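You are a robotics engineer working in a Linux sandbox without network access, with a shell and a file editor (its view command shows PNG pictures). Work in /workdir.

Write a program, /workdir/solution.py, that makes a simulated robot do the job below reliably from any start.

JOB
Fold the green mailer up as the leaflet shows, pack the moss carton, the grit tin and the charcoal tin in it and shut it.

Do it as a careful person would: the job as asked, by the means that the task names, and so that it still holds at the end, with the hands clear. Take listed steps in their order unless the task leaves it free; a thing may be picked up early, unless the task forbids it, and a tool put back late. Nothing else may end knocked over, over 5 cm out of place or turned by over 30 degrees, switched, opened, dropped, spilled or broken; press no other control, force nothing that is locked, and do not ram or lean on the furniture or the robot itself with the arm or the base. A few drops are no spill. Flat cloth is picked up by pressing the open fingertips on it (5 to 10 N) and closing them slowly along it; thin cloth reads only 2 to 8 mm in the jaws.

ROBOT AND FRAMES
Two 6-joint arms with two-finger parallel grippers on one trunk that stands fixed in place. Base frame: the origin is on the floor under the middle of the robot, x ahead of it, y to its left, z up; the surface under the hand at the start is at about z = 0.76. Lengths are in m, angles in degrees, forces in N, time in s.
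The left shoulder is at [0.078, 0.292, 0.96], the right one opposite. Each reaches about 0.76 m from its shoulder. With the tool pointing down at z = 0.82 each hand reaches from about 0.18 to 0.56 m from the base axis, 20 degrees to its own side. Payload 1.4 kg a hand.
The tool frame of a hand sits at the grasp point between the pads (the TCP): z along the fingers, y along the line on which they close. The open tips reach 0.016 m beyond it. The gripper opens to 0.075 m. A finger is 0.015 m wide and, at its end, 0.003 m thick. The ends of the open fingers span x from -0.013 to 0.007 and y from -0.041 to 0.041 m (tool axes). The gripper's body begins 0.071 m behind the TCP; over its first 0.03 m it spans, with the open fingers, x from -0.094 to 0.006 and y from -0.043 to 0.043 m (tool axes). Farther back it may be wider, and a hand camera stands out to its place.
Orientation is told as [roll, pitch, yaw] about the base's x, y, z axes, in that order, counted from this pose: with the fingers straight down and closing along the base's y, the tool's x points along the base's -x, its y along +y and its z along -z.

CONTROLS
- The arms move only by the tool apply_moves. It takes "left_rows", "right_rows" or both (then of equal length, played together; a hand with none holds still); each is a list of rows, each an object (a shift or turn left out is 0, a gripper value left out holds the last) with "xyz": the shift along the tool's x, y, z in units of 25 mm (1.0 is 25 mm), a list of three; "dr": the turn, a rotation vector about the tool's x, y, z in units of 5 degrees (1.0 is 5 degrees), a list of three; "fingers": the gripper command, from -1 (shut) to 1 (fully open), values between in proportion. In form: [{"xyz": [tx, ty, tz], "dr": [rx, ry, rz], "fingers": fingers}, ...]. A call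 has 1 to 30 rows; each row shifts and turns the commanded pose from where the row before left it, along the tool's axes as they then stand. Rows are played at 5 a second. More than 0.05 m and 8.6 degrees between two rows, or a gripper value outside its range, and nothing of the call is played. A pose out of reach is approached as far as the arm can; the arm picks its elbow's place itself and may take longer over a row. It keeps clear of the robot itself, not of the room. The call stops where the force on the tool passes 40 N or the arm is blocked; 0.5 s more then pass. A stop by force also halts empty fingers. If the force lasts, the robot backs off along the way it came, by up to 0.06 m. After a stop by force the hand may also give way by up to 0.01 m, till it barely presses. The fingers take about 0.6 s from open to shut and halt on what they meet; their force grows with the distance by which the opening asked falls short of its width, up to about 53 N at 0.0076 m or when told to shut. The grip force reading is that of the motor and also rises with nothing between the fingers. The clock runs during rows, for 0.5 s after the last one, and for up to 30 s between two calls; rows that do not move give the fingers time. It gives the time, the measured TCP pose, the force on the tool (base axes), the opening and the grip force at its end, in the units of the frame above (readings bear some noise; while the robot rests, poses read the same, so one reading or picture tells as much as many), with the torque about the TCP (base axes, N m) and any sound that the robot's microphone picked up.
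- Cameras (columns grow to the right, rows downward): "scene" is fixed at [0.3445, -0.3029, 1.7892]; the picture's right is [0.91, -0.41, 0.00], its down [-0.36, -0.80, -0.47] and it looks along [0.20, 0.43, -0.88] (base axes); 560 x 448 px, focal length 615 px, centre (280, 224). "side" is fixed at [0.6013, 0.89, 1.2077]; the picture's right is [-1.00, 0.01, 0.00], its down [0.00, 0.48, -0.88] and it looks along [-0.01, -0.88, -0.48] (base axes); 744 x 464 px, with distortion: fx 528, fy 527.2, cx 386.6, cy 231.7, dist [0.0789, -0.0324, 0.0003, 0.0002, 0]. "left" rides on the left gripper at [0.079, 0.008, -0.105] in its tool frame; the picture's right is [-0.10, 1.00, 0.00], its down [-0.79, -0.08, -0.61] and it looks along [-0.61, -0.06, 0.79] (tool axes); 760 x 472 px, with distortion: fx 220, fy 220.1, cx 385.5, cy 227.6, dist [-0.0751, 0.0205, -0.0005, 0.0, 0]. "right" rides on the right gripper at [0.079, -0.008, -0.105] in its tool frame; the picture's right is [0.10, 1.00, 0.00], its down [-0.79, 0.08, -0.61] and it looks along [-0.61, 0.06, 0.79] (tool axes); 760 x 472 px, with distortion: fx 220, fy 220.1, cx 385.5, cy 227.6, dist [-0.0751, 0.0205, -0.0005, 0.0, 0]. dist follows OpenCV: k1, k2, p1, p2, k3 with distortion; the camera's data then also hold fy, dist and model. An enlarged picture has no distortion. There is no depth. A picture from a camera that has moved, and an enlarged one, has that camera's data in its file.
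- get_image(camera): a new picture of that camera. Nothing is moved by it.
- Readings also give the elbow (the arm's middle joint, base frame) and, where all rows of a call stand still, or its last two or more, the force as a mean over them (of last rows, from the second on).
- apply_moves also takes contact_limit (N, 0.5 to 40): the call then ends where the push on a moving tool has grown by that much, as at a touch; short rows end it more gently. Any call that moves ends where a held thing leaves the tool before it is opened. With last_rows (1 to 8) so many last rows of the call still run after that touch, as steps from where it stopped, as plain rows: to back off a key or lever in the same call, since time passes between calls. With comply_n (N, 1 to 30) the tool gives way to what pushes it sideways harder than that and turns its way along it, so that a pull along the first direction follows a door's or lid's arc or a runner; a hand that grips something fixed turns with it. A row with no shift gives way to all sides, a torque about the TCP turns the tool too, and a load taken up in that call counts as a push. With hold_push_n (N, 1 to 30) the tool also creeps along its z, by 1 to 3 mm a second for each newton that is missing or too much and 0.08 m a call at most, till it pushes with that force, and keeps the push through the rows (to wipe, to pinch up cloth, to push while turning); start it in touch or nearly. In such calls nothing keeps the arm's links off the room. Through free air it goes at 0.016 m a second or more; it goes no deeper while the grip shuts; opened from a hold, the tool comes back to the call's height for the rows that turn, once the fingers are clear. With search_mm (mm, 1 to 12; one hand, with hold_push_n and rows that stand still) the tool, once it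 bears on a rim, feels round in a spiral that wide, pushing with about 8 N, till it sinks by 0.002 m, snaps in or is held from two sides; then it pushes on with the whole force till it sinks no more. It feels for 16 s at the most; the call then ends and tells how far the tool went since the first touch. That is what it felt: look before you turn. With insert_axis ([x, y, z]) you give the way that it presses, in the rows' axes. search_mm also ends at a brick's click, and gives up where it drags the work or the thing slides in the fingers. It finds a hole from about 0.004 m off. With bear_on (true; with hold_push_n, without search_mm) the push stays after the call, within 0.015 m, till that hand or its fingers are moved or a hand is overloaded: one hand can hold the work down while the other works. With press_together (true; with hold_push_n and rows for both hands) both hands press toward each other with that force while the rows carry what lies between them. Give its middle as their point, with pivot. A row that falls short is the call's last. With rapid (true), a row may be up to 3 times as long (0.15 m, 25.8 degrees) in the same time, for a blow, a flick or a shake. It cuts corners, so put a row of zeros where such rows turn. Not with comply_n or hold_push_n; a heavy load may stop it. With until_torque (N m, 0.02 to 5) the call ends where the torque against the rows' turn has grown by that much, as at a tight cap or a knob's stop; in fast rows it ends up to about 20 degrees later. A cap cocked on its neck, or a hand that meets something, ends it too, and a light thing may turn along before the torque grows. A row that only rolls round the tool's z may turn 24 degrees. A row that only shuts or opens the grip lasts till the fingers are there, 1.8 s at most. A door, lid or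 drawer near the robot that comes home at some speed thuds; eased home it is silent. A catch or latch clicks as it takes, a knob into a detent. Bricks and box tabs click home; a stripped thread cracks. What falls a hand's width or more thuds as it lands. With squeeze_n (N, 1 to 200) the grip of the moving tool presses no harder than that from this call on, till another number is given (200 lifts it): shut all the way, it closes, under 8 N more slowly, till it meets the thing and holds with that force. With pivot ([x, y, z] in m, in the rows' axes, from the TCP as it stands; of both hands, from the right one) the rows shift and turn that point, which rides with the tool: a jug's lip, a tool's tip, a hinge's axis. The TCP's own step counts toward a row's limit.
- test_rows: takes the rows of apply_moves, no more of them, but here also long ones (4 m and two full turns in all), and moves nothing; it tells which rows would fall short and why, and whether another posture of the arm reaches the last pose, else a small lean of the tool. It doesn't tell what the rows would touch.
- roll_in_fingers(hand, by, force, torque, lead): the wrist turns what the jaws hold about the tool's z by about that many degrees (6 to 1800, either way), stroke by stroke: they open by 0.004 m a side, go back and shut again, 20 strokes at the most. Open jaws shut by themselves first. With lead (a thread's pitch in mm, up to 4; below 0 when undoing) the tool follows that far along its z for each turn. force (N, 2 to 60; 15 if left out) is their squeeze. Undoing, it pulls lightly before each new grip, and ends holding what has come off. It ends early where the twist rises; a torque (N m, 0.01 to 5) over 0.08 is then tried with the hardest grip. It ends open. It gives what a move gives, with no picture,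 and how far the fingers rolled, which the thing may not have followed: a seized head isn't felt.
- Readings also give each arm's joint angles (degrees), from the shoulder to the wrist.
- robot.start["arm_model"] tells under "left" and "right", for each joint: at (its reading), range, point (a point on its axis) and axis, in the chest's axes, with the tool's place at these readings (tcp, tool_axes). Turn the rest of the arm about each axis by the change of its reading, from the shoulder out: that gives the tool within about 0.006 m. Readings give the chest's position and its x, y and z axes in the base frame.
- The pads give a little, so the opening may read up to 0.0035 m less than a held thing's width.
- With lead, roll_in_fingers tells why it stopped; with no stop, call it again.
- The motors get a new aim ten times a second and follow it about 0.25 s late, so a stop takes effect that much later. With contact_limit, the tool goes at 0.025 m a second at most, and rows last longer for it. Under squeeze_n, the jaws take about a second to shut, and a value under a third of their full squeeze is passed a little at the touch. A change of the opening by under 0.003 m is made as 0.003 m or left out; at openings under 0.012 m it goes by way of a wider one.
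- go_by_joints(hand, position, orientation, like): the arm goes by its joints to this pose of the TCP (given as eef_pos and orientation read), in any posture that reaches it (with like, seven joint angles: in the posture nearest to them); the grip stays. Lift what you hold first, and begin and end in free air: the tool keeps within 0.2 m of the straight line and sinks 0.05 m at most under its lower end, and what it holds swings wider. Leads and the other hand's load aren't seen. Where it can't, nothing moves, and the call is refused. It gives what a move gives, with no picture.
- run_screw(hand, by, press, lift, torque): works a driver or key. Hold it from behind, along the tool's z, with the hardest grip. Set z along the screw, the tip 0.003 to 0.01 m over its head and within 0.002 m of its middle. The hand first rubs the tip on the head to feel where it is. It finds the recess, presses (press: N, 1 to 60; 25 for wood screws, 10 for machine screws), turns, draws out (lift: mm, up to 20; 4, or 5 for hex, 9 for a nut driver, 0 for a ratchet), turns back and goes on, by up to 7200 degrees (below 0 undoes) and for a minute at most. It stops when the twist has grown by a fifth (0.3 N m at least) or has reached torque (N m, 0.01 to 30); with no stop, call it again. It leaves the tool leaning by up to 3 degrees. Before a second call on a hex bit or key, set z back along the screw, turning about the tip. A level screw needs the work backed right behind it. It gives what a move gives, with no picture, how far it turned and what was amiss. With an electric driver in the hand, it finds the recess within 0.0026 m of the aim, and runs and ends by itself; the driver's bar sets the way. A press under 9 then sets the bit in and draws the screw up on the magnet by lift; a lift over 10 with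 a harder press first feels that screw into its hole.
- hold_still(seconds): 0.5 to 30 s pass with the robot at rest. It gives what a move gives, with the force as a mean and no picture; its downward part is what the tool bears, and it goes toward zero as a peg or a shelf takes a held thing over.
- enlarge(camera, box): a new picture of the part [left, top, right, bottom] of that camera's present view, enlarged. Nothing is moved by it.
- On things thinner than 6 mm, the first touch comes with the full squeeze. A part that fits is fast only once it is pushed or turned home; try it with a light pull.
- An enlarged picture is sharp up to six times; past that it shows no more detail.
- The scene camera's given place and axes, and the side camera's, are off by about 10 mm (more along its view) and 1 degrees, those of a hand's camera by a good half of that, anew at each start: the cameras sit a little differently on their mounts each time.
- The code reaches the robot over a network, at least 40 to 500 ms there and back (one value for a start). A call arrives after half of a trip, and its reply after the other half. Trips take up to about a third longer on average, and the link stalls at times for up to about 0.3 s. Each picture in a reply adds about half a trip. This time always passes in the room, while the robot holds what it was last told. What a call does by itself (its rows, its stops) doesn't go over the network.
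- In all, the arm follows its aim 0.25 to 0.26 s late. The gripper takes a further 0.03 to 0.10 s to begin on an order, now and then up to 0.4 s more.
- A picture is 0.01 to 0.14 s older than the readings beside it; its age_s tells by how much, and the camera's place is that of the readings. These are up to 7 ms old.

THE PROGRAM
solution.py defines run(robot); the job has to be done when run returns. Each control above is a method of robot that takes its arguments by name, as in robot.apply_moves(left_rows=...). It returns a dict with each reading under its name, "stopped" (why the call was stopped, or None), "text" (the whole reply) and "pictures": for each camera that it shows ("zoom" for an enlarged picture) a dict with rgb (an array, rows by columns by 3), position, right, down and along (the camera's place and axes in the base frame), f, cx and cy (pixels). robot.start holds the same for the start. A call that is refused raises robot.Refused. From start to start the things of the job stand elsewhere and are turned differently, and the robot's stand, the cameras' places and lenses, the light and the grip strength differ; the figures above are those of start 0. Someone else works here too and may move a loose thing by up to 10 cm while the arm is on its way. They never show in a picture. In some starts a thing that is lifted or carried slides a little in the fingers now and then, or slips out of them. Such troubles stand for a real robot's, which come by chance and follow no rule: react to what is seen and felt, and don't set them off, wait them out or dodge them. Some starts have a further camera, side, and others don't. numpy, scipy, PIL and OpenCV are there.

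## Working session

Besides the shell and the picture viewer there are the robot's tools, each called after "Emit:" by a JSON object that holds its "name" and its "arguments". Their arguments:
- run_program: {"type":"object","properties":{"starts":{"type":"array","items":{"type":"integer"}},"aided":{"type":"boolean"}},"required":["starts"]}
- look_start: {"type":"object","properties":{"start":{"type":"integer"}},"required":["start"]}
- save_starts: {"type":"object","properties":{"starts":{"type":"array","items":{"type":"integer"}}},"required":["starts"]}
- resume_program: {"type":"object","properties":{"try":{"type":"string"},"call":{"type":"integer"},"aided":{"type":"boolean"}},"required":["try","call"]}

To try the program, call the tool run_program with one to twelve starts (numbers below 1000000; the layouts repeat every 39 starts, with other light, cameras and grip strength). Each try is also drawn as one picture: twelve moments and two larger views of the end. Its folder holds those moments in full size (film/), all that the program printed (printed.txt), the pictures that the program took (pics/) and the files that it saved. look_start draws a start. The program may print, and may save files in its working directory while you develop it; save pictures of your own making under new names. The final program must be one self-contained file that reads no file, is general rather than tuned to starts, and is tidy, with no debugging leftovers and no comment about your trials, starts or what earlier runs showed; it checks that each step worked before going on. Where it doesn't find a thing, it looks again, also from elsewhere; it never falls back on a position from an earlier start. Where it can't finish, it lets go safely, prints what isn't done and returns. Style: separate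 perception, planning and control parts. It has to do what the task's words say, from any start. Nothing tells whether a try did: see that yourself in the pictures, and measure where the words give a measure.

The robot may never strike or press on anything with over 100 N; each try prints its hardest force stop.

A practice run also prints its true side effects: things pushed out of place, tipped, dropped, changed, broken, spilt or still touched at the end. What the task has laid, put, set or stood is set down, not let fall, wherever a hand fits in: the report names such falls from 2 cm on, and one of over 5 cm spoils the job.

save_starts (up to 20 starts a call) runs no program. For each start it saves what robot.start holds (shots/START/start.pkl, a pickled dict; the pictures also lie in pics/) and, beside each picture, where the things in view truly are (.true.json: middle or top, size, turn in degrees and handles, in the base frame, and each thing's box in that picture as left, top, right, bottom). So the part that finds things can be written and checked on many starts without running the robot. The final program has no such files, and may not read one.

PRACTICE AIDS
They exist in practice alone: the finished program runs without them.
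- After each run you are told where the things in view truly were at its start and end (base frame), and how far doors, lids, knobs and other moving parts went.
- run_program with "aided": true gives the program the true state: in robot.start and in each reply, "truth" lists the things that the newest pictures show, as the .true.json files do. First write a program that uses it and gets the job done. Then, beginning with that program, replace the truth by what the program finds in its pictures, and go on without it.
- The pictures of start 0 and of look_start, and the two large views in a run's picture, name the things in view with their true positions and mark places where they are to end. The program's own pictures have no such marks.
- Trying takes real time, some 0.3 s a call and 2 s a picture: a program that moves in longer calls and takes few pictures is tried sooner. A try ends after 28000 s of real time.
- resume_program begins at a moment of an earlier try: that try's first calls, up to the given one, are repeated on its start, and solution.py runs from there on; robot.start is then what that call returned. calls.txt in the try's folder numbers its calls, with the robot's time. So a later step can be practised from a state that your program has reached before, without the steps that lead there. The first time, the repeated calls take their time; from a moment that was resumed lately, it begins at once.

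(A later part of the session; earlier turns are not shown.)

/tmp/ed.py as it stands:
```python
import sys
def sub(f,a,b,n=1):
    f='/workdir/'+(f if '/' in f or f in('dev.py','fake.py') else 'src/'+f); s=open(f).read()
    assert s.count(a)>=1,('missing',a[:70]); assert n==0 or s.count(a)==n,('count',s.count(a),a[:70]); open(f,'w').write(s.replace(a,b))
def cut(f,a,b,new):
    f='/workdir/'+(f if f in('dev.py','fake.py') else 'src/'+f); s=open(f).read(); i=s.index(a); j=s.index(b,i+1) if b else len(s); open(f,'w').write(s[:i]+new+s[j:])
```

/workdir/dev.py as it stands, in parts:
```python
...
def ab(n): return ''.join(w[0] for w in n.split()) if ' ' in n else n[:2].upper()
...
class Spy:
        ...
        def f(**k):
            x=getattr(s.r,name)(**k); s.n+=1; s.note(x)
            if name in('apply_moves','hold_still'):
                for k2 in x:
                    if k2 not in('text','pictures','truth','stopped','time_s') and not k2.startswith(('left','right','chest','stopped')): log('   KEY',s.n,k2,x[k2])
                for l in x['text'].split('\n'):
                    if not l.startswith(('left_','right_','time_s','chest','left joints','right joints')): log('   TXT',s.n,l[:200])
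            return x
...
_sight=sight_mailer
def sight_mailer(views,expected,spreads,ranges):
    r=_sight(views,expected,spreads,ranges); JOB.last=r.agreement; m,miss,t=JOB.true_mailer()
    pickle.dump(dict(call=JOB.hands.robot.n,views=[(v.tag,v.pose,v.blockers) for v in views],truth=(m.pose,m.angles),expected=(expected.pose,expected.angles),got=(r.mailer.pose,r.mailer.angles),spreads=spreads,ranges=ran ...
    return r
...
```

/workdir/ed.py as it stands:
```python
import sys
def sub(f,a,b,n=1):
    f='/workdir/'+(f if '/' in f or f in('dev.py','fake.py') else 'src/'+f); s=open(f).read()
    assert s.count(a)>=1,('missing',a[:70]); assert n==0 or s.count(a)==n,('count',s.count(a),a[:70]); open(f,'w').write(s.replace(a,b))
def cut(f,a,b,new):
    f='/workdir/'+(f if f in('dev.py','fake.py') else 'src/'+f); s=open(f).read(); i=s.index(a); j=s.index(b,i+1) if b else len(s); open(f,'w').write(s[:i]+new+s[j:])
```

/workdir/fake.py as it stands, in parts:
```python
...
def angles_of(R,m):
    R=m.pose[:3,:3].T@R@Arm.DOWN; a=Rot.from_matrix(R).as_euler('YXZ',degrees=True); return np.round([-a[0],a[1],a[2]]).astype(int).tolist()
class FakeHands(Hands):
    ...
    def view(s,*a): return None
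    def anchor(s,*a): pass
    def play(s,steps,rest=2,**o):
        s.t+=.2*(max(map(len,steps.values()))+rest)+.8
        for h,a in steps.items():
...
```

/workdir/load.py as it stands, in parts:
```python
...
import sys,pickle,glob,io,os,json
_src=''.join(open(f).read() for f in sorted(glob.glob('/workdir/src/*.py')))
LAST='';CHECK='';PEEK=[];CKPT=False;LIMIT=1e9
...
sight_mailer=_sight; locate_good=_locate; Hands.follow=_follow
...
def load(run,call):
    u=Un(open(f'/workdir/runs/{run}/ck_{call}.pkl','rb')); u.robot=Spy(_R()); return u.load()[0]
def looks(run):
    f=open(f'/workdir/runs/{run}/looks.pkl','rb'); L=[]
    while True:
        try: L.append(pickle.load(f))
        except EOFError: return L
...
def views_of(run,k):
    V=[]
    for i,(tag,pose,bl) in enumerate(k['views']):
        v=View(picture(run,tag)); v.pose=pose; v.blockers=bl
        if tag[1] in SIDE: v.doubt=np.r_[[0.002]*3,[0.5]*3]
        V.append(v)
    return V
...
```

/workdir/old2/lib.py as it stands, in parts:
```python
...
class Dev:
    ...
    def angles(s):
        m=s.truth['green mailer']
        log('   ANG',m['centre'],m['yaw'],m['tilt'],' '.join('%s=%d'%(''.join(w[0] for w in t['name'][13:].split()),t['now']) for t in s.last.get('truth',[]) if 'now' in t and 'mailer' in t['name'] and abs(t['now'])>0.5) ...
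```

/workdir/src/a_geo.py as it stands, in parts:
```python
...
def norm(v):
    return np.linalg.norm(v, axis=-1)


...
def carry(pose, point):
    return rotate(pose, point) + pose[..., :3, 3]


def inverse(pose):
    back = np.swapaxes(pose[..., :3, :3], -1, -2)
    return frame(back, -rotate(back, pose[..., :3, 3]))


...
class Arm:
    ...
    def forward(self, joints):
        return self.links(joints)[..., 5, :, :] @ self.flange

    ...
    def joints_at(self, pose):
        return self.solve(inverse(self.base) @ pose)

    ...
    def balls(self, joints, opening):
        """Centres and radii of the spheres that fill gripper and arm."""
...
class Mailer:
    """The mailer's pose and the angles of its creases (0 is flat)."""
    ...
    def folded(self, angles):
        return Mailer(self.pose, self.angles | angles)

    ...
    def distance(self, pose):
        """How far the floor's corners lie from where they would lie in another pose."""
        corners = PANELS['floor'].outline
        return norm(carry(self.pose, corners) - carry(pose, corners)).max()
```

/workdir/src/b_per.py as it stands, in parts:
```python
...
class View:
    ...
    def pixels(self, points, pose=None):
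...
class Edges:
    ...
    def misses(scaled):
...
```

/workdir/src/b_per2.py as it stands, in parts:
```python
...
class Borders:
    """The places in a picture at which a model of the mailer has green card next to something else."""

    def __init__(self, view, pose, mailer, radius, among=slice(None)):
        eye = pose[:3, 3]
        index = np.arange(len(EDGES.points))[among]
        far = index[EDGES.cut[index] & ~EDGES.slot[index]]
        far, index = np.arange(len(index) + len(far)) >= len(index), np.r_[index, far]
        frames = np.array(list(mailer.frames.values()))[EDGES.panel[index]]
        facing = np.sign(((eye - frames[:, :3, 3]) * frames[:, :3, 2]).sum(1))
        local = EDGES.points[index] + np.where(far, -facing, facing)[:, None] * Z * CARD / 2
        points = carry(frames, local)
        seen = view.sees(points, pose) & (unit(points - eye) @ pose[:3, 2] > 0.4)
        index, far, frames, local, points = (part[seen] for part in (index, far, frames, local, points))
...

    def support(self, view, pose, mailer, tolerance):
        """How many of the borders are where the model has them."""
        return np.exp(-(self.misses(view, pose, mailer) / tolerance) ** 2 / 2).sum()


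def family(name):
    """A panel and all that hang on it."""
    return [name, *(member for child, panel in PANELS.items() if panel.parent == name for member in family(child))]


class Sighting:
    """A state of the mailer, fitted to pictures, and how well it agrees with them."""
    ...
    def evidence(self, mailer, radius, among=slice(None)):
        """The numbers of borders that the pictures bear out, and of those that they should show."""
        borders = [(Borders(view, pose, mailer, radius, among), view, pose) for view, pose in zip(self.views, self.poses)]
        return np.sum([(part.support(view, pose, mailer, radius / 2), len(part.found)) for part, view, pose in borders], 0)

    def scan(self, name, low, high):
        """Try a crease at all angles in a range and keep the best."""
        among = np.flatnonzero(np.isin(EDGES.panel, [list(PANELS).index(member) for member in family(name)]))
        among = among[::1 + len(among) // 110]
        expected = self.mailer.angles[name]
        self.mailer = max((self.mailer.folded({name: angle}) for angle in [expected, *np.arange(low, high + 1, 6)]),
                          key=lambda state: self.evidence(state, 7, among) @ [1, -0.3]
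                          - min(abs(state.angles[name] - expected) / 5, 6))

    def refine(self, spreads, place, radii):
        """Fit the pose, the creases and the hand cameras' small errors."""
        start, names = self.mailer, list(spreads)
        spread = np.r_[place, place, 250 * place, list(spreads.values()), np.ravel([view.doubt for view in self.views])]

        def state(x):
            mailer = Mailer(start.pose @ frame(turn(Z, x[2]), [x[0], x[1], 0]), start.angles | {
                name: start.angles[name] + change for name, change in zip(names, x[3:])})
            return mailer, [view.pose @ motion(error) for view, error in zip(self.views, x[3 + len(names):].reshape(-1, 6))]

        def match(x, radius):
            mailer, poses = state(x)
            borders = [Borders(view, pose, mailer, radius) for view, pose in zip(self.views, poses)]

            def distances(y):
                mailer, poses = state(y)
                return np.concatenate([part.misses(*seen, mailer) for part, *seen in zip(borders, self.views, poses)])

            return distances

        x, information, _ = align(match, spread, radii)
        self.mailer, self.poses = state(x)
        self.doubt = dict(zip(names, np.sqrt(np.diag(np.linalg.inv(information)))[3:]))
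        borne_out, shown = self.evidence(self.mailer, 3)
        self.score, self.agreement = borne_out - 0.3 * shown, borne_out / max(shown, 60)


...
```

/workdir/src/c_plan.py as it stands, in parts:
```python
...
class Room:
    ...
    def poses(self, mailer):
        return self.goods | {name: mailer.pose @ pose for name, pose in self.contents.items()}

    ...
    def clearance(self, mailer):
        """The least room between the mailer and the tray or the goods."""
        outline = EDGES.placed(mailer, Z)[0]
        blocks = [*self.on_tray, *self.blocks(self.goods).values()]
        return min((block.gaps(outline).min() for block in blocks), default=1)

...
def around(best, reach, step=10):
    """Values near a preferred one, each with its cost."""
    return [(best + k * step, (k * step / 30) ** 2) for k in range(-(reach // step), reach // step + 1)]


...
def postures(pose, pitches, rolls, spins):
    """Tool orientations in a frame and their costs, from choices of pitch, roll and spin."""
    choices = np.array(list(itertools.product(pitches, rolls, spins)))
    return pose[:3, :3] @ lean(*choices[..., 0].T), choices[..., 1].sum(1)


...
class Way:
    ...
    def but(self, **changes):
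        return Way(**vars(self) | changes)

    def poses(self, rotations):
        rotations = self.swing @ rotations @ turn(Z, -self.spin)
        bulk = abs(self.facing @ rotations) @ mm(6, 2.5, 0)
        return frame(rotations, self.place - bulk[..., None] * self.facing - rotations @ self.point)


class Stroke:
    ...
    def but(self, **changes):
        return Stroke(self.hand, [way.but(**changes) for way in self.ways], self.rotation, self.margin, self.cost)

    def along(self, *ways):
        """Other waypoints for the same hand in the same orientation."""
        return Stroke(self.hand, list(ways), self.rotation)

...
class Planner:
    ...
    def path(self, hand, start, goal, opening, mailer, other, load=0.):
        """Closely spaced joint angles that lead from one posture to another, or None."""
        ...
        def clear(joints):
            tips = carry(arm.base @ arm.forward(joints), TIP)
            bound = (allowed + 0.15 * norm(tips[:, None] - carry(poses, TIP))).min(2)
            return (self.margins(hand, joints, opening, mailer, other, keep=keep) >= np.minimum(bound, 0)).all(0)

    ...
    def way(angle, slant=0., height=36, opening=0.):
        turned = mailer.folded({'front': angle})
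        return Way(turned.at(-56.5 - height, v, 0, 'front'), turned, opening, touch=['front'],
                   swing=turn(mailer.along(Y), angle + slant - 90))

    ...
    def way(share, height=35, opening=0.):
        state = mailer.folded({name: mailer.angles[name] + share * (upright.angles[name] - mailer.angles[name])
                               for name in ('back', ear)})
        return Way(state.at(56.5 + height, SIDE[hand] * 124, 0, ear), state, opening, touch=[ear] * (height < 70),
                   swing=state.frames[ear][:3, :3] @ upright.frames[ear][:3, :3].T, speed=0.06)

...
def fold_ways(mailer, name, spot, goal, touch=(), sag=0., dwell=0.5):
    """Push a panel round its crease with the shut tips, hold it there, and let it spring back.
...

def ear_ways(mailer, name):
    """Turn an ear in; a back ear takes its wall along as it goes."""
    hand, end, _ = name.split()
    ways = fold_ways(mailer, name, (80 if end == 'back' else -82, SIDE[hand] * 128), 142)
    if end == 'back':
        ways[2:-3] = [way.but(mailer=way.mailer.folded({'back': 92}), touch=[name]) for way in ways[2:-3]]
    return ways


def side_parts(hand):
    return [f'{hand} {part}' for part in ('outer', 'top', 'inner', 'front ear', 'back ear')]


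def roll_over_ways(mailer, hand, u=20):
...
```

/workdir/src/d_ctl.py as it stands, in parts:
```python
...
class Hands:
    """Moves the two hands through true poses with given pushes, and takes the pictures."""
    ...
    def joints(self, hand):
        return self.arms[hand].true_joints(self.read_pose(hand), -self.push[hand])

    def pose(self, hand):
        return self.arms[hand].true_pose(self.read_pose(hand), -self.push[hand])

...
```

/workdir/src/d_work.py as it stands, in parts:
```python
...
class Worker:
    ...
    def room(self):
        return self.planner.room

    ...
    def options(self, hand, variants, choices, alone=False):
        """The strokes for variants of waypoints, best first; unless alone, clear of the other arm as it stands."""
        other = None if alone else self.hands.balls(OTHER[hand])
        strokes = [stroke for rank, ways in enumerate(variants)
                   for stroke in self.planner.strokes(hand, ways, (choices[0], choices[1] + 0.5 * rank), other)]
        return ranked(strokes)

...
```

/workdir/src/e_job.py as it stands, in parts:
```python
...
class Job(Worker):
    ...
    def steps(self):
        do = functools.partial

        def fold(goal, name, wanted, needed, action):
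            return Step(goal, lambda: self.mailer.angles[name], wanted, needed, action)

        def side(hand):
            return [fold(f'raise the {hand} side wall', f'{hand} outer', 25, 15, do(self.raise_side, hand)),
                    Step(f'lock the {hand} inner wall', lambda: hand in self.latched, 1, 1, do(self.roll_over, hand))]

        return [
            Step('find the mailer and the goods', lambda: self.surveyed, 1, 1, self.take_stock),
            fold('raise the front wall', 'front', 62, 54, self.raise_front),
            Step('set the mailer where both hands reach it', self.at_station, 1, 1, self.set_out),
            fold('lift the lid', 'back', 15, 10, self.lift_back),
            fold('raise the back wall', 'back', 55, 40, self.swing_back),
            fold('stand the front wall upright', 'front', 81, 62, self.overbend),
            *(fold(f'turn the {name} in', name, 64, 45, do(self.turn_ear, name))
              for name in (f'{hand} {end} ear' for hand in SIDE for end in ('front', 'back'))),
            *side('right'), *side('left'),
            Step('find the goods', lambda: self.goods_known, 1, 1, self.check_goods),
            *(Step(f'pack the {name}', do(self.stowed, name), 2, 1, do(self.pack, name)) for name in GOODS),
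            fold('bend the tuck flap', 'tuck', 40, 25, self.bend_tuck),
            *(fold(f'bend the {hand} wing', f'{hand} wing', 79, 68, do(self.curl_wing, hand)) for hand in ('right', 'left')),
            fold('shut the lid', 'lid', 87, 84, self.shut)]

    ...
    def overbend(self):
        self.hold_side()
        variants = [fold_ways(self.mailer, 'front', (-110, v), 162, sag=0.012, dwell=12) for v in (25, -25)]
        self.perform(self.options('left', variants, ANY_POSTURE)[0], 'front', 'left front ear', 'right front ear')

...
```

```bash
cd /workdir; cat > /tmp/e.py <<'E'
import sys; sys.path.insert(0,'/workdir')
from ed import *
sub('fake.py','    def anchor(s,*a): pass','''    def anchor(s,*a): pass
    def grip(s,h,o,rest=4,**k):
        t=s.thing; s.thing=.066 if k.get('squeeze_n')==12 else t; Hands.grip(s,h,o,rest,**k); s.thing=t''')
cut('c_plan.py','def ear_ways','def side_parts','''def ear_ways(mailer, name):
    """Turn an ear in; a back ear overhangs the tips at first, and takes its wall along as it goes."""
    hand, end, _ = name.split()
    ways = fold_ways(mailer, name, (80 if end == 'back' else -82, SIDE[hand] * 128), 142)
    if end == 'front':
        return ways
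    first = ways[0].but(place=np.maximum(ways[0].place, [-1, -1, TABLE + 0.012]))
    return [first.but(place=first.place + mailer.along(mm(18, SIDE[hand] * 22, 10))),
            *(way.but(touch=[name]) for way in (first, ways[1])),
            *(way.but(mailer=way.mailer.folded({'back': 92}), touch=[name]) for way in ways[2:-3]), *ways[-3:]]


''')
sub('c_plan.py','''            bound = (allowed + 0.15 * norm(tips[:, None] - carry(poses, TIP))).min(2)
''','''            away = norm(tips[:, None] - carry(poses, TIP))
            bound = np.maximum(allowed + 0.15 * away, np.minimum(allowed + 0.4 * away, -0.013)).min(2)
''')
E
python3 /tmp/e.py; cat > a_.py <<'E'
from load import *
for run,call,name in (('062_start9',256,'right back ear'),('062_start9',220,'left back ear')):
  j=load(run,call); j.hands.adrift=set(); hand=name.split()[0]; m0=j.mailer
  for back in (45,52,58,65,75):
    j.mailer=m0.folded({'back':back})
    choices = postures(j.mailer.pose, around(15, 18, 6), around(-SIDE[hand] * 32, 18, 6), around(SIDE[hand] * 65, 48, 12))
    try: st=j.options(hand,[ear_ways(j.mailer,name)],choices)[0]
    except NoWay: print(name,back,'no way'); continue
    p=j.planner.path(hand,j.hands.joints(hand),j.arms[hand].joints_at(st.poses[0]),0,j.mailer,j.hands.balls(OTHER[hand]))
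    print(name,back,angles_of(st.rotation,j.mailer),'%.1f'%(st.margin*1000),None if p is None else len(p))
    if back==65 and hand=='right': clear(j.planner,st); print(np.round(carry(inverse(j.mailer.pose),carry(j.arms[hand].base@j.arms[hand].forward(p),TIP))*1000).astype(int).tolist())
E
python3 a_.py
```

```text
right back ear 45 no way
right back ear 52 [33, 26, -89] -8.9 14
right back ear 58 [33, 26, -89] -5.2 14
right back ear 65 [33, 26, -89] -2.7 13
0 [ 105 -149   23] lee 14 off 10 rbe/f=16 ri=35 ri/f=40 rw=41
1 [  87 -127   13] lee 11 off 10 rbe/f=-5 ri=18 ri/f=21 ro/f=25
2 [  69 -128   22] lee 11 off 9 rbe/f=-3 ro/f=20 rt/f=23 ri/f=24
3 [  58 -127   27] lee 11 off 10 rbe/f=-3 rw=20 ro/f=20 rt/f=27
4 [  48 -122   31] lee 10 off 11 rbe/f=4 rw=21 ro/f=24 rw/f=28
5 [  40 -115   35] lee 9 off 13 rbe/f=8 rw=21 BA/f=26 rw/f=28
6 [  35 -104   38] lee 7 off 13 rbe/f=6 rw=21 BA/f=23 rfe/f=27
7 [ 32 -93  39] lee 6 off 14 rbe/f=1 rfe/f=16 BA/f=21 rw=22
8 [ 33 -81  38] lee 4 off 14 rbe/f=-3 rfe/f=12 BA/f=19 rw=19
9 [ 37 -70  36] lee 3 off 14 rbe/f=-4 rw=13 rfe/f=13 BA/f=15
10 [ 44 -61  33] lee 3 off 14 rbe/f=-4 rw=5 BA/f=8 rfe=10
11 [ 34 -78  38] lee 4 off 11 rbe/f=1 rfe/f=13 rfe=26 FR=29
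12 [ 33 -99  38] lee 6 off 9 rbe/f=1 rfe/f=22 ro/f=33 FL/f=35
13 [  35 -112   37] lee 8 off 9 rbe/f=15 ro/f=32 rfe/f=33 FL/f=40
[[-27, -115, 26], [-11, -122, 30], [4, -129, 35], [20, -137, 40], [35, -146, 46], [50, -155, 52], [65, -165, 59], [79, -175, 67], [79, -175, 67], [87, -169, 56], [95, -162, 45], [102, -156, 34], [108, -149, 22]]
right back ear 75 [33, 32, -89] -1.7 13
left back ear 45 [33, -26, 101] -7.3 11
left back ear 52 [33, -26, 101] -2.8 11
left back ear 58 [33, -26, 101] 1.1 12
left back ear 65 [33, -26, 89] -0.2 11
left back ear 75 [33, -32, 89] 1.2 12
```

```bash
cd /workdir; cat > a_.py <<'E'
from load import *
for run,call,name in (('062_start9',256,'right back ear'),('062_start1',270,'right back ear'),('062_start9',220,'left back ear')):
  call=min((int(f.split('_')[-1][:-4]) for f in glob.glob(f'runs/{run}/ck_*')),key=lambda c:abs(c-call))
  j=load(run,call); j.hands.adrift=set(); hand=name.split()[0]; m0=j.mailer; print(run,call,j.hold and j.hold.stroke.hand,m0.pose[:2,3]*1000)
  for back in (45,52,58,65,75):
    j.mailer=m0.folded({'back':back})
    choices = postures(j.mailer.pose, around(24, 30, 6), around(-SIDE[hand] * 32, 24, 6), around(SIDE[hand] * 65, 48, 12))
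    try: st=j.options(hand,[ear_ways(j.mailer,name)],choices)[0]
    except NoWay: print(name,back,'no way'); continue
    print(name,back,angles_of(st.rotation,j.mailer),'%.1f'%(st.margin*1000))
    if back==58 and call==256: clear(j.planner,st)
E
python3 a_.py
```

```text
062_start9 256 left [443.7  80.7]
right back ear 45 [42, 26, -89] -2.6
right back ear 52 [48, 32, -77] -0.8
right back ear 58 [48, 32, -77] -0.4
0 [ 106 -149   22] lee 30 off 10 rbe/f=16 ri=24 ri/f=36 ro/f=37
1 [  88 -127   12] lee 28 off 10 rbe/f=-2 ri=9 ro/f=21 ri/f=21
2 [  71 -128   20] lee 27 off 9 rbe/f=-2 ri=17 ro/f=19 FR=23
3 [  61 -127   26] lee 27 off 11 rbe/f=-2 ro/f=20 ri=23 rt/f=26
4 [  52 -122   32] lee 26 off 12 rbe/f=5 ro/f=25 ri=28 BA/f=30
5 [  44 -115   37] lee 26 off 13 rbe/f=11 BA/f=25 ro/f=30 ri=31
6 [  39 -104   40] lee 24 off 13 rbe/f=7 BA/f=21 LI/f=26 rfe/f=30
7 [ 37 -93  42] lee 23 off 13 rbe/f=2 BA/f=17 rfe/f=19 LI/f=25
8 [ 38 -81  41] lee 22 off 12 rbe/f=-3 rfe/f=11 BA/f=13 LI/f=22
9 [ 42 -70  39] lee 21 off 12 rbe/f=-3 rfe/f=7 BA/f=10 rw=17
10 [ 48 -61  34] lee 21 off 11 rbe/f=-3 BA/f=3 rfe/f=3 rfe=7
11 [ 38 -78  41] lee 22 off 10 rbe/f=1 rfe/f=10 rfe=29 BA/f=33
12 [ 38 -99  41] lee 24 off 8 rbe/f=1 rfe/f=25 ri=35 ro/f=35
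13 [  40 -112   40] lee 25 off 8 rbe/f=15 ro/f=34 ri=35 rfe/f=37
right back ear 65 [42, 32, -77] 0.7
right back ear 75 [36, 32, -77] 0.7
062_start1 269 left [379.4  41.4]
right back ear 45 [42, 26, -89] -2.6
right back ear 52 [48, 32, -77] -0.8
right back ear 58 [48, 32, -77] 0.5
right back ear 65 [42, 32, -77] 0.9
right back ear 75 [36, 32, -77] 1.0
062_start9 220 right [439.1  82.3]
left back ear 45 [42, -26, 89] -3.0
left back ear 52 [36, -26, 101] 0.3
left back ear 58 [36, -26, 89] -0.9
left back ear 65 [42, -32, 77] -0.2
left back ear 75 [36, -32, 77] 1.3
```

```bash
cd /workdir; python3 - <<'E'
import sys; sys.path.insert(0,'/workdir')
from ed import *
sub('e_job.py',"around(15, 18, 6), around(-SIDE[hand] * 32, 18, 6)","around(18, 30, 6), around(-SIDE[hand] * 32, 18, 6)")
sub('e_job.py',"'back', 55, 40, self.swing_back","'back', 55, 43, self.swing_back")
E
ls runs/062_start9/pics | wc -l; ls runs/062_start9/pics | tail -5; cat > a_.py <<'E'
from load import *
L=looks('062_start9'); k=[k for k in L if k['call']==275][0]
V=views_of('062_start9',k); e=Mailer(*k['expected']); print(k['ranges'].keys())
s=Sighting(V,e)
for name in ('left front ear','right front ear'):
    among = np.flatnonzero(np.isin(EDGES.panel, [list(PANELS).index(member) for member in family(name)]))
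    print(name,len(among),e.angles[name])
    for a in [e.angles[name],*range(-20,101,10)]:
        m=e.folded({name:a}); print('  ',round(a),[ (round(Borders(v,v.pose,m,7,among).support(v,v.pose,m,3.5),1),len(Borders(v,v.pose,m,7,among).found)) for v in V])
ims=[]
for v in V:
    im=v.rgb.copy(); m=Mailer(*k['truth'])
    for n,f in m.frames.items():
        P=carry(f,PANELS[n].outline)
        if ((P-v.pose[:3,3])@v.pose[:3,2]).min()>.02: cv2.polylines(im,[np.round(v.pixels(P)).astype(np.int32)],True,(255,0,0),1)
    ims.append(cv2.resize(im,(int(im.shape[1]*450/im.shape[0]),450)))
Image.fromarray(np.hstack(ims)).save('a.png')
E
python3 a_.py
```

```text
270
348_zoom.png
349_left.json
349_left.png
350_right.json
350_right.png
dict_keys(['front', 'back', 'lid', 'left front ear', 'left back ear', 'right front ear', 'right back ear'])
left front ear 36 74.7427563753978
   75 [(np.float64(17.0), 20), (np.float64(0.0), 0), (np.float64(1.0), 1)]
   -20 [(np.float64(1.3), 13), (np.float64(5.4), 15), (np.float64(10.8), 21)]
   -10 [(np.float64(2.2), 12), (np.float64(8.0), 13), (np.float64(20.3), 24)]
   0 [(np.float64(7.9), 9), (np.float64(9.8), 11), (np.float64(13.3), 17)]
   10 [(np.float64(2.6), 19), (np.float64(3.8), 5), (np.float64(6.1), 11)]
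   20 [(np.float64(2.0), 27), (np.float64(2.8), 4), (np.float64(0.0), 4)]
   30 [(np.float64(0.9), 26), (np.float64(1.9), 2), (np.float64(1.4), 2)]
   40 [(np.float64(1.1), 20), (np.float64(1.9), 2), (np.float64(0.4), 1)]
   50 [(np.float64(1.9), 20), (np.float64(1.0), 1), (np.float64(0.0), 1)]
   60 [(np.float64(4.1), 20), (np.float64(0.0), 0), (np.float64(0.0), 0)]
   70 [(np.float64(11.7), 20), (np.float64(0.0), 0), (np.float64(1.0), 1)]
   80 [(np.float64(11.8), 20), (np.float64(0.0), 0), (np.float64(1.8), 2)]
   90 [(np.float64(6.8), 20), (np.float64(0.0), 0), (np.float64(1.8), 2)]
   100 [(np.float64(1.3), 20), (np.float64(0.0), 0), (np.float64(2.7), 3)]
right front ear 36 80.83921386633897
   81 [(np.float64(19.9), 20), (np.float64(2.9), 3), (np.float64(0.6), 1)]
   -20 [(np.float64(0.0), 19), (np.float64(8.2), 20), (np.float64(2.8), 5)]
   -10 [(np.float64(1.0), 1), (np.float64(15.3), 18), (np.float64(8.4), 10)]
   0 [(np.float64(13.7), 17), (np.float64(14.5), 16), (np.float64(8.7), 11)]
   10 [(np.float64(4.9), 21), (np.float64(6.5), 8), (np.float64(4.1), 6)]
   20 [(np.float64(0.7), 20), (np.float64(5.7), 6), (np.float64(2.7), 4)]
   30 [(np.float64(0.5), 19), (np.float64(2.0), 4), (np.float64(2.1), 3)]
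   40 [(np.float64(0.7), 20), (np.float64(0.0), 1), (np.float64(1.4), 2)]
   50 [(np.float64(1.3), 19), (np.float64(1.0), 1), (np.float64(0.7), 1)]
   60 [(np.float64(2.4), 19), (np.float64(1.0), 1), (np.float64(0.7), 1)]
   70 [(np.float64(6.1), 19), (np.float64(1.0), 1), (np.float64(0.6), 1)]
   80 [(np.float64(19.8), 20), (np.float64(2.9), 3), (np.float64(0.6), 1)]
   90 [(np.float64(8.6), 20), (np.float64(2.8), 3), (np.float64(0.6), 1)]
   100 [(np.float64(4.1), 20), (np.float64(1.8), 2), (np.float64(0.0), 0)]Traceback (most recent call last):
    typemode, rawmode, color_modes = _fromarray_typemap[typekey]
                                     ~~~~~~~~~~~~~~~~~~^^^^^^^^^
KeyError: ((1, 1, 3), '<f4')

The above exception was the direct cause of the following exception:

Traceback (most recent call last):
  File "/workdir/a_.py", line 17, in <module>
    Image.fromarray(np.hstack(ims)).save('a.png')
    ~~~~~~~~~~~~~~~^^^^^^^^^^^^^^^^
TypeError: Cannot handle this data type: (1, 1, 3), <f4
```

View /workdir/a.png

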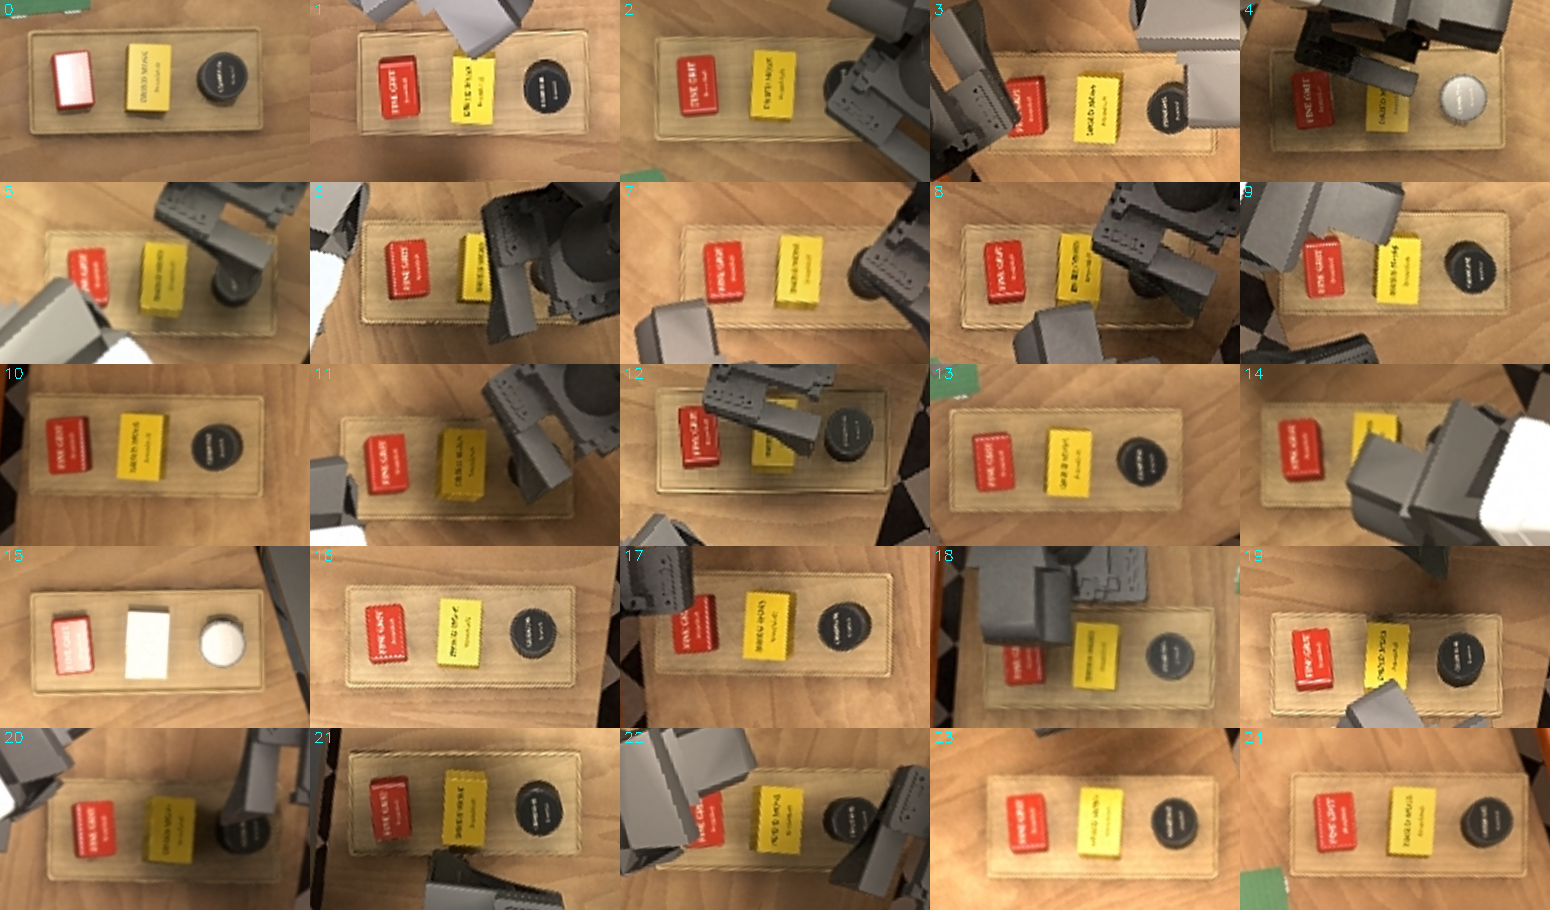

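```bash
cd /workdir; python3 - <<'E'
import sys; sys.path.insert(0,'/workdir')
from ed import *
cut('b_per2.py','    def scan(self','    def refine(','''    def scan(self, name, low, high):
        """Try a crease at all angles in a range; the whole mailer's borders decide among the best ones."""
        def merit(state, among=slice(None)):
            surprise = min(abs(state.angles[name] - self.mailer.angles[name]) / 5, 8)
            return self.evidence(state, 7, among) @ [1, -0.3] - surprise

        own = np.flatnonzero(np.isin(EDGES.panel, [list(PANELS).index(member) for member in family(name)]))
        states = [self.mailer.folded({name: angle}) for angle in np.arange(low, high + 1, 6)]
        merits = np.array([merit(state, own[::1 + len(own) // 110]) for state in states])
        peaks = [states[i] for i in np.argsort(-merits) if merits[i] == merits[max(i - 1, 0):i + 2].max()]
        self.mailer = max([self.mailer, *peaks[:3]], key=merit)

''')
E
cat > rt.py <<'E'
# regression of sight_mailer in recovery mode: python3 rt.py STEP OFFSET runs...
from load import *
import time
step,off=int(sys.argv[1]),int(sys.argv[2]); n=bad=0; T=0
for run in sys.argv[3:]:
    for k in looks(run)[off::step]:
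        t=Mailer(*k['truth'])
        if max(t.angles.values())<20: continue
        try: V=views_of(run,k)
        except Exception as e: print('skip',run,k['call'],repr(e)[:60]); continue
        e=Mailer(*k['expected']); sp=k['spreads']; R={n:s for n,s in CREASE_RANGES.items() if sp.get(n,0)>2.5}
        t0=time.time(); r=sight_mailer(V,e,sp,R); T+=time.time()-t0; n+=1
        g=Mailer(*k['got']); ref={a:(g.angles[a] if ab(a) in k['missing'] else t.angles[a]) for a in t.angles}
        E=['%s=%.0f(%.0f%s)'%(ab(a),r.mailer.angles[a],ref[a],'?'*(ab(a) in k['missing'])) for a in ref if abs(r.mailer.angles[a]-ref[a])>8]
        if E or r.mailer.distance(t.pose)>.005: bad+=1; print(run,k['call'],'ag%.2f'%r.agreement,'%.0f'%(1000*r.mailer.distance(t.pose)),*E,flush=True)
print(n,'looks',bad,'bad','%.1fs each'%(T/n))
E
export OMP_NUM_THREADS=1; (python3 rt.py 2 0 062_start9 062_start5 062_start11 > f1.txt 2>&1 & python3 rt.py 2 1 062_start1 062_start20 062_start15 > f2.txt 2>&1; wait); cat f1.txt f2.txt
```

```text
062_start9 279 ag0.76 2 FR=109(86) lfe=-3(74) rfe=-4(80)
062_start9 293 ag0.85 0 lfe=-1(74)
062_start9 304 ag0.83 1 lfe=-4(74) rfe=-3(80)
062_start11 189 ag0.50 2 FR=95(76) BA=7(22)
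37 looks 4 bad 1.1s each
062_start1 295 ag0.56 6 FR=113(78) rfe=58(80)
062_start1 301 ag0.51 2 FR=96(78) BA=8(25) rfe=70(80)
062_start1 313 ag0.84 2 lfe=76(91?)
33 looks 3 bad 1.1s each
```

```bash
cd /workdir; python3 - <<'E'
import sys; sys.path.insert(0,'/workdir')
from ed import *
sub('b_per2.py','np.arange(low, high + 1, 6)','np.arange(low, high + 1, 4)')
sub('b_per2.py','merits[max(i - 1, 0):i + 2].max()]','merits[max(i - 2, 0):i + 3].max()]')
sub('b_per2.py','/ 5, 8)','/ 5, 6)')
E
cat > rt.py <<'E'
# regression of sight_mailer in recovery mode: python3 rt.py STEP OFFSET MODE runs...   MODE: 0 as run, 1 expected=truth, 2 one ear wrong
from load import *
import time
step,off,mode=map(int,sys.argv[1:4]); n=bad=0; T=0; rng=np.random.default_rng(0)
for run in sys.argv[4:]:
    for k in looks(run)[off::step]:
        t=Mailer(*k['truth'])
        if max(t.angles.values())<20: continue
        try: V=views_of(run,k)
        except Exception as e: print('skip',run,k['call'],repr(e)[:60]); continue
        e=Mailer(*k['expected']); sp=k['spreads']; R={n:s for n,s in CREASE_RANGES.items() if sp.get(n,0)>2.5}
        g=Mailer(*k['got']); ref={a:(g.angles[a] if ab(a) in k['missing'] else t.angles[a]) for a in t.angles}; tag=''
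        if mode: e=e.folded(ref)
        if mode==2:
            ears=[a for a in R if 'ear' in a]
            if not ears: continue
            a=ears[rng.integers(len(ears))]; e=e.folded({a:0 if ref[a]>40 else 78}); tag='['+ab(a)+']'
        t0=time.time(); r=sight_mailer(V,e,sp,R); T+=time.time()-t0; n+=1
        E=['%s=%.0f(%.0f%s)'%(ab(a),r.mailer.angles[a],ref[a],'?'*(ab(a) in k['missing'])) for a in ref if abs(r.mailer.angles[a]-ref[a])>8]
        if E or r.mailer.distance(t.pose)>.005: bad+=1; print(run,k['call'],tag,'ag%.2f'%r.agreement,'%.0f'%(1000*r.mailer.distance(t.pose)),*E,flush=True)
print(n,'looks',bad,'bad','%.1fs each'%(T/n))
E
export OMP_NUM_THREADS=1; R="062_start9 062_start5 062_start11 062_start1 062_start20"; (python3 rt.py 1 0 1 $R > f1.txt 2>&1 & python3 rt.py 1 0 2 $R > f2.txt 2>&1; wait); cat f1.txt f2.txt
```

```text
062_start9 293  ag0.88 1 lfe=-1(74) rfe=81(-2?)
062_start5 170  ag0.85 2 FR=97(76)
062_start11 183  ag0.60 1 FR=97(76)
062_start11 187  ag0.56 2 FR=68(76) BA=8(22)
062_start11 189  ag0.56 2 FR=68(76) BA=8(22)
062_start1 293  ag0.54 6 FR=99(78) lfe=86(76) rfe=65(80)
062_start1 295  ag0.54 6 FR=99(78) lfe=87(76) rfe=64(80)
062_start1 299  ag0.51 2 FR=96(78) BA=8(25) rfe=70(80)
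062_start1 301  ag0.51 2 FR=96(78) BA=8(25) rfe=70(80)
062_start1 313  ag0.85 2 lfe=76(91?)
119 looks 10 bad 1.3s each
062_start9 237 [lfe] ag0.89 1 lfe=-0(75)
062_start9 241 [lfe] ag0.86 1 lfe=1(75)
062_start9 248 [lfe] ag0.88 1 lfe=-0(75)
062_start9 275 [rfe] ag0.89 1 rfe=-2(80)
062_start9 279 [rfe] ag0.87 2 rfe=-3(80)
062_start9 293 [rfe] ag0.88 1 lfe=-1(74) rfe=81(-2?)
062_start9 304 [rfe] ag0.85 1 rfe=1(80)
062_start5 234 [rfe] ag0.79 1 FR=109(86)
062_start5 241 [rfe] ag0.84 3 rfe=90(-3)
062_start5 275 [lfe] ag0.83 2 lfe=1(78)
062_start11 256 [lfe] ag0.78 1 lfe=-0(80)
062_start11 263 [lfe] ag0.78 1 lfe=2(80)
062_start1 261 [lfe] ag0.78 2 FR=66(90) lfe=2(76)
062_start1 293 [lbe] ag0.53 6 FR=98(78) lfe=86(76) lbe=57(74) rfe=65(80)
062_start1 295 [rbe] ag0.55 6 FR=99(78) lfe=87(76) rfe=65(80)
062_start1 299 [rbe] ag0.51 2 FR=96(78) BA=8(25) rfe=70(80)
062_start1 301 [rbe] ag0.51 2 FR=96(78) BA=8(25) rfe=70(80)
062_start1 313 [rfe] ag0.85 2 lfe=76(91?)
062_start20 290 [rfe] ag0.79 1 lfe=-1(-12) rfe=-1(-12)
63 looks 19 bad 1.5s each
```

```bash
cd /workdir; cat > vw.py <<'E'
# python3 vw.py RUN CALL [name=angle ...]: views with borders of the true state (found: white, missed: red)
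from load import *
run,call=sys.argv[1],int(sys.argv[2]); k=[k for k in looks(run) if k['call']==call][-1]; V=views_of(run,k)
g=Mailer(*k['got']); t=Mailer(*k['truth']); t=t.folded({a:g.angles[a] for a in t.angles if ab(a) in k['missing']})
alt=t.folded({n:float(a.split('=')[1]) for a in sys.argv[3:] for n in t.angles if ab(n)==a.split('=')[0]}); rows=[]
for m in ([t,alt] if sys.argv[3:] else [t]):
    ims=[]
    for v in V:
        im=np.ascontiguousarray(np.clip(v.rgb*(255 if v.rgb.max()<=1.01 else 1),0,255).astype(np.uint8)); b=Borders(v,v.pose,m,7)
        P=v.pixels(carry(np.array(list(m.frames.values()))[b.panel],b.local)); ms=np.full(len(P),99.); ms[b.found]=abs(b.misses(v,v.pose,m))
        for p,d in zip(P,ms): cv2.circle(im,np.round(p).astype(int).tolist(),2,(255,255,255) if d<3.5 else (255,200,0) if d<99 else (255,0,0),-1)
        print('%.0f/%d'%(b.support(v,v.pose,m,3.5),len(P)),end=' ')
        if len(P):
            lo=np.maximum(P.min(0)-25,0).astype(int); hi=(P.max(0)+25).astype(int); im=im[lo[1]:hi[1],lo[0]:hi[0]]
        s=min(480/im.shape[1],380/im.shape[0]); im=cv2.resize(im,None,fx=s,fy=s); c=np.zeros((381,481,3),np.uint8); c[:im.shape[0],:im.shape[1]]=im; ims.append(c)
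    print(); rows.append(np.hstack(ims))
Image.fromarray(np.vstack(rows)).save('a.png')
E
python3 vw.py 062_start9 275 lfe=0 rfe=0; cp a.png b.png; python3 vw.py 062_start5 170 FR=97
```

```text
264/301 214/239 247/288 
238/278 254/287 281/332 
117/129 169/182 163/175 
117/130 172/206 190/251 
```

View /workdir/b.png

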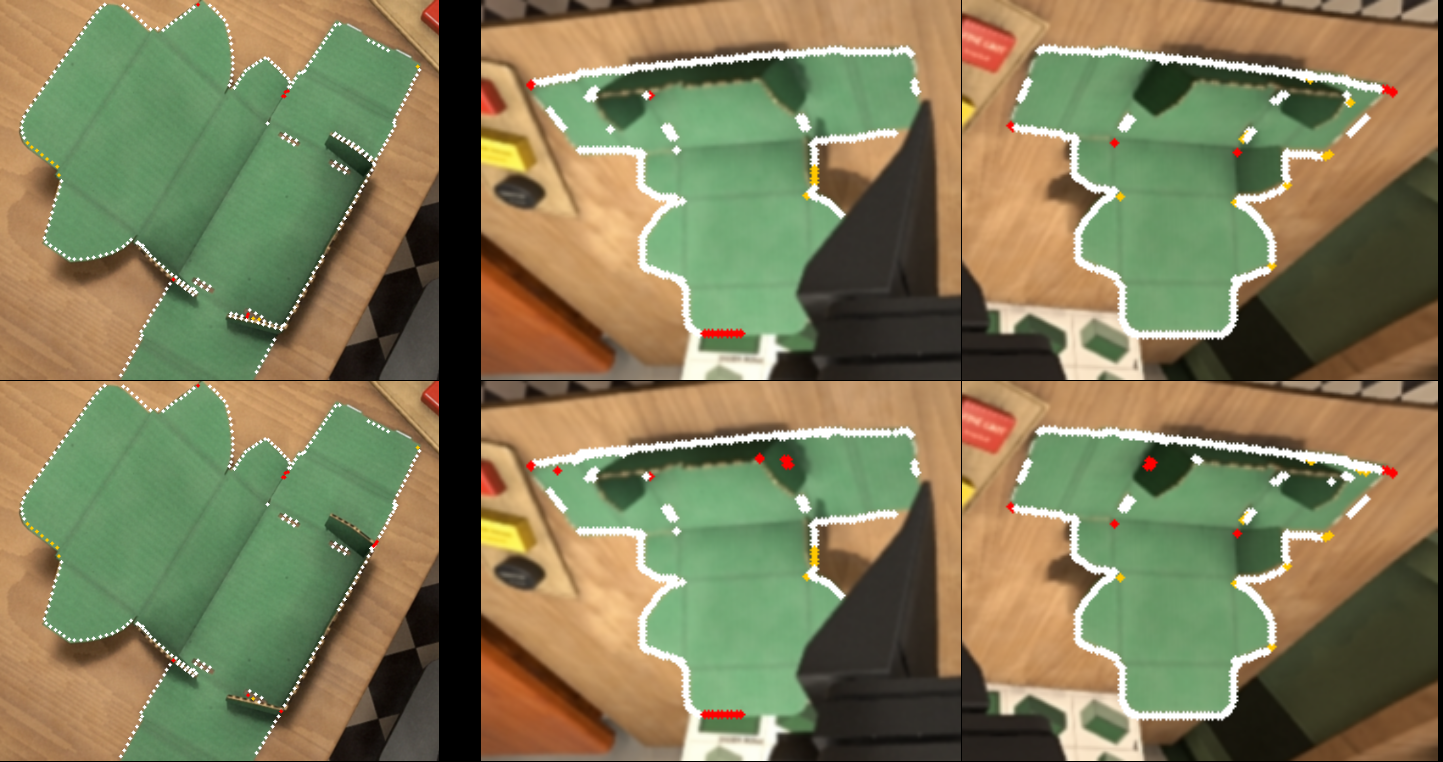

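```bash
cd /workdir; grep -n "\.support(\|\.found" src/*.py | grep -v "^src/b_per2"; python3 - <<'E'
import sys; sys.path.insert(0,'/workdir')
from ed import *
cut('b_per2.py','    def support(self','def family','''    def support(self, view, pose, mailer, tolerance):
        """The numbers of spots in the picture that bear a border out, and of those that should show one."""
        shown = view.pixels(carry(np.array(list(mailer.frames.values()))[self.panel], self.local), pose)
        spots = np.round(np.where(self.found[:, None], self.pixels, shown) / self.SPOT) @ [1, 1j]
        spots, index = np.unique(spots, return_inverse=True)
        borne_out = np.zeros(len(spots))
        np.maximum.at(borne_out, index[self.found], np.exp(-(self.misses(view, pose, mailer) / tolerance) ** 2 / 2))
        return borne_out.sum(), len(spots)


''')
sub('b_per2.py','''next to something else."""

''','''next to something else."""

    SPOT = 4  # pixels within which borders count as one

''')
cut('b_per2.py','        borders = [(Borders(view, pose, mailer, radius, among), view','    def scan(','''        return np.sum([Borders(view, pose, mailer, radius, among).support(view, pose, mailer, radius / 2)
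                       for view, pose in zip(self.views, self.poses)], 0)

''')
E
sed -i "s/print('%.0f\/%d'%(b.support(v,v.pose,m,3.5),len(P)),end=' ')/print('%.0f\/%d'%b.support(v,v.pose,m,3.5),end=' ')/" vw.py
export OMP_NUM_THREADS=1; python3 vw.py 062_start9 275 lfe=0 rfe=0;  python3 vw.py 062_start5 170 FR=97;  R="062_start9 062_start5 062_start11 062_start1 062_start20"; (python3 rt.py 1 0 1 $R > f1.txt 2>&1 & python3 rt.py 1 0 2 $R > f2.txt 2>&1; wait); cat f1.txt f2.txt
```

```text
258/293 134/147 157/178 
230/265 135/154 160/184 
116/127 107/113 123/131 
116/128 105/123 133/185 
062_start9 293  ag0.90 1 rfe=81(-2?)
062_start11 183  ag0.61 1 FR=97(76)
062_start11 187  ag0.50 2 FR=95(76) BA=8(22)
062_start11 189  ag0.51 2 FR=95(76) BA=8(22)
062_start1 293  ag0.53 6 FR=99(78) lfe=86(76) rfe=65(80)
062_start1 295  ag0.54 6 lfe=93(76) rfe=70(80)
062_start1 299  ag0.52 2 FR=96(78) BA=8(25) rfe=70(80)
062_start1 301  ag0.52 2 FR=96(78) BA=8(25) rfe=69(80)
062_start1 313  ag0.86 2 lfe=76(91?)
119 looks 9 bad 1.3s each
062_start9 293 [rfe] ag0.90 1 rfe=81(-2?)
062_start5 230 [lfe] ag0.92 1 lfe=77(-3)
062_start5 241 [rfe] ag0.84 3 rfe=90(-3)
062_start1 293 [lbe] ag0.53 6 FR=99(78) lfe=86(76) rfe=65(80)
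062_start1 295 [rbe] ag0.53 6 FR=99(78) lfe=87(76) rfe=65(80)
062_start1 299 [rbe] ag0.52 2 FR=96(78) BA=8(25) rfe=70(80)
062_start1 301 [rbe] ag0.52 2 FR=96(78) BA=8(25) rfe=70(80)
062_start1 313 [rfe] ag0.86 2 lfe=76(91?)
63 looks 8 bad 1.4s each
```

```bash
cd /workdir; cat > a_.py <<'E'
from load import *
for run in ('062_start11','062_start9','062_start5','062_start1','062_start20'):
    c=sorted(int(f.split('_')[-1][:-4]) for f in glob.glob(f'runs/{run}/ck_*')); j=load(run,c[2]); out=[]
    for k in looks(run):
        t=Mailer(*k['truth']); s='%.0f'%(1000*j.room.clearance(t))
        if not out or abs(float(out[-1][1])-float(s))>4: out.append((k['call'],s))
    print(run,' '.join('%d:%s'%o for o in out))
E
python3 a_.py; grep "==\|LOOK\|FAILED" runs/062_start11/log.txt | sed -n 9,45p | cut -c1-140
```

```text
062_start11 35:58 48:23 176:7 183:0 236:6 252:-3 256:6
062_start9 34:44 142:27 164:19 171:9 289:22
062_start5 34:55 47:26 192:16 275:10
062_start1 34:35 47:13 56:18 158:35 180:30 293:43 313:48
062_start20 34:11 117:16 225:26
108 212s LOOK ag0.94 [403 150] -13 e0.4/-0.8 mv0  FR=6
112 219s LOOK ag0.90 [402 150] -13 e0.3/-0.8 mv0  FR=8
116 224s LOOK ag0.89 [403 150] -13 e0.4/-0.8 mv0  FR=9
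133 251s LOOK ag0.81 [404 150] -13 e0.5/-0.4 mv3  FR=77
== set the mailer where both hands reach it 133 251s real 703
140 264s LOOK ag0.88 [404 150] -14 e0.5/-0.5 mv1  FR=77
144 270s LOOK ag0.88 [404 150] -14 e0.4/-0.5 mv0  FR=77
154 282s LOOK ag0.93 [416 185] 11 e0.9/-0.8 mv7  FR=78
== lift the lid 154 282s real 803
158 289s LOOK ag0.85 [416 185] 11 e1.0/-0.8 mv0  FR=77
162 296s LOOK ag0.93 [416 185] 11 e0.9/-0.8 mv0  FR=77
176 321s LOOK ag0.76 [420 170] 8 e1.1/-0.2 mv20  FR=77 BA=5 LI=5
183 335s LOOK ag0.66 [433 163] -0 e1.2/-0.2 mv30 TILT6 FR=84(76) BA=15(23)
== raise the back wall 183 335s real 975
189 340s LOOK ag0.50 [432 161] 0 e1.0/-0.7 mv3 TILT14 FR=95(76) BA=7(22)
193 348s LOOK ag0.79 [432 161] 1 e1.1/-0.5 mv4  FR=77 BA=21 rt=4 ri=5
202 374s LOOK ag0.81 [436 160] -1 e0.6/-0.9 mv6  FR=77 BA=77? rt=5 ri=5
== stand the front wall upright 202 374s real 1102
210 401s LOOK ag0.75 [445 156] -4 e1.1/-0.1 mv16  FR=88 BA=74 lfe=-8 rfe=-10 rt=6 ri=6
== turn the left front ear in 210 401s real 1187
217 414s LOOK ag0.77 [445 157] -4 e0.2/-0.0 mv1  FR=88 BA=74 lfe=-8 rfe=-9? rt=5? ri=6?
221 419s LOOK ag0.81 [445 157] -4 e0.4/0.1 mv0  FR=88 BA=74 lfe=-10 rfe=-9 rt=5 ri=5
228 429s LOOK ag0.81 [450 157] -4 e1.0/-0.7 mv5  FR=89 BA=74 lfe=-10 rfe=-9 rt=5 ri=5(2)
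236 442s LOOK ag0.83 [450 157] -4 e1.2/-0.8 mv0  FR=89 BA=74 lfe=80 rfe=-8 rt=4 ri=5?
== turn the left back ear in 236 442s real 1338
244 453s LOOK ag0.82 [450 157] -4 e1.2/0.2 mv0  FR=89 BA=65 lfe=80 lbe=78 rfe=-8 rt=4 ri=4?
== turn the right front ear in 244 453s real 1392
252 468s LOOK ag0.80 [450 157] -4 e0.9/0.1 mv0  FR=88 BA=65 lfe=80 lbe=79 rfe=-9? rt=4? ri=4?
256 474s LOOK ag0.81 [450 157] -4 e1.0/0.1 mv0  FR=88 BA=65 lfe=81 lbe=77 rfe=-8 rt=3? ri=4?
263 482s LOOK ag0.80 [455 156] -4 e0.4/-0.2 mv5  FR=89 BA=65 lfe=80 lbe=77 rfe=-8 rt=4? ri=4?
271 496s LOOK ag0.85 [455 156] -4 e0.4/-0.2 mv0  FR=90 BA=65 lfe=81 lbe=77 rfe=78 rt=4 ri=4
== turn the right back ear in 271 496s real 1558
280 508s LOOK ag0.82 [455 156] -4 e0.5/-0.1 mv0  FR=89 BA=63 lfe=81 lbe=77 rfe=78 rbe=81 rt=4 ri=5
```

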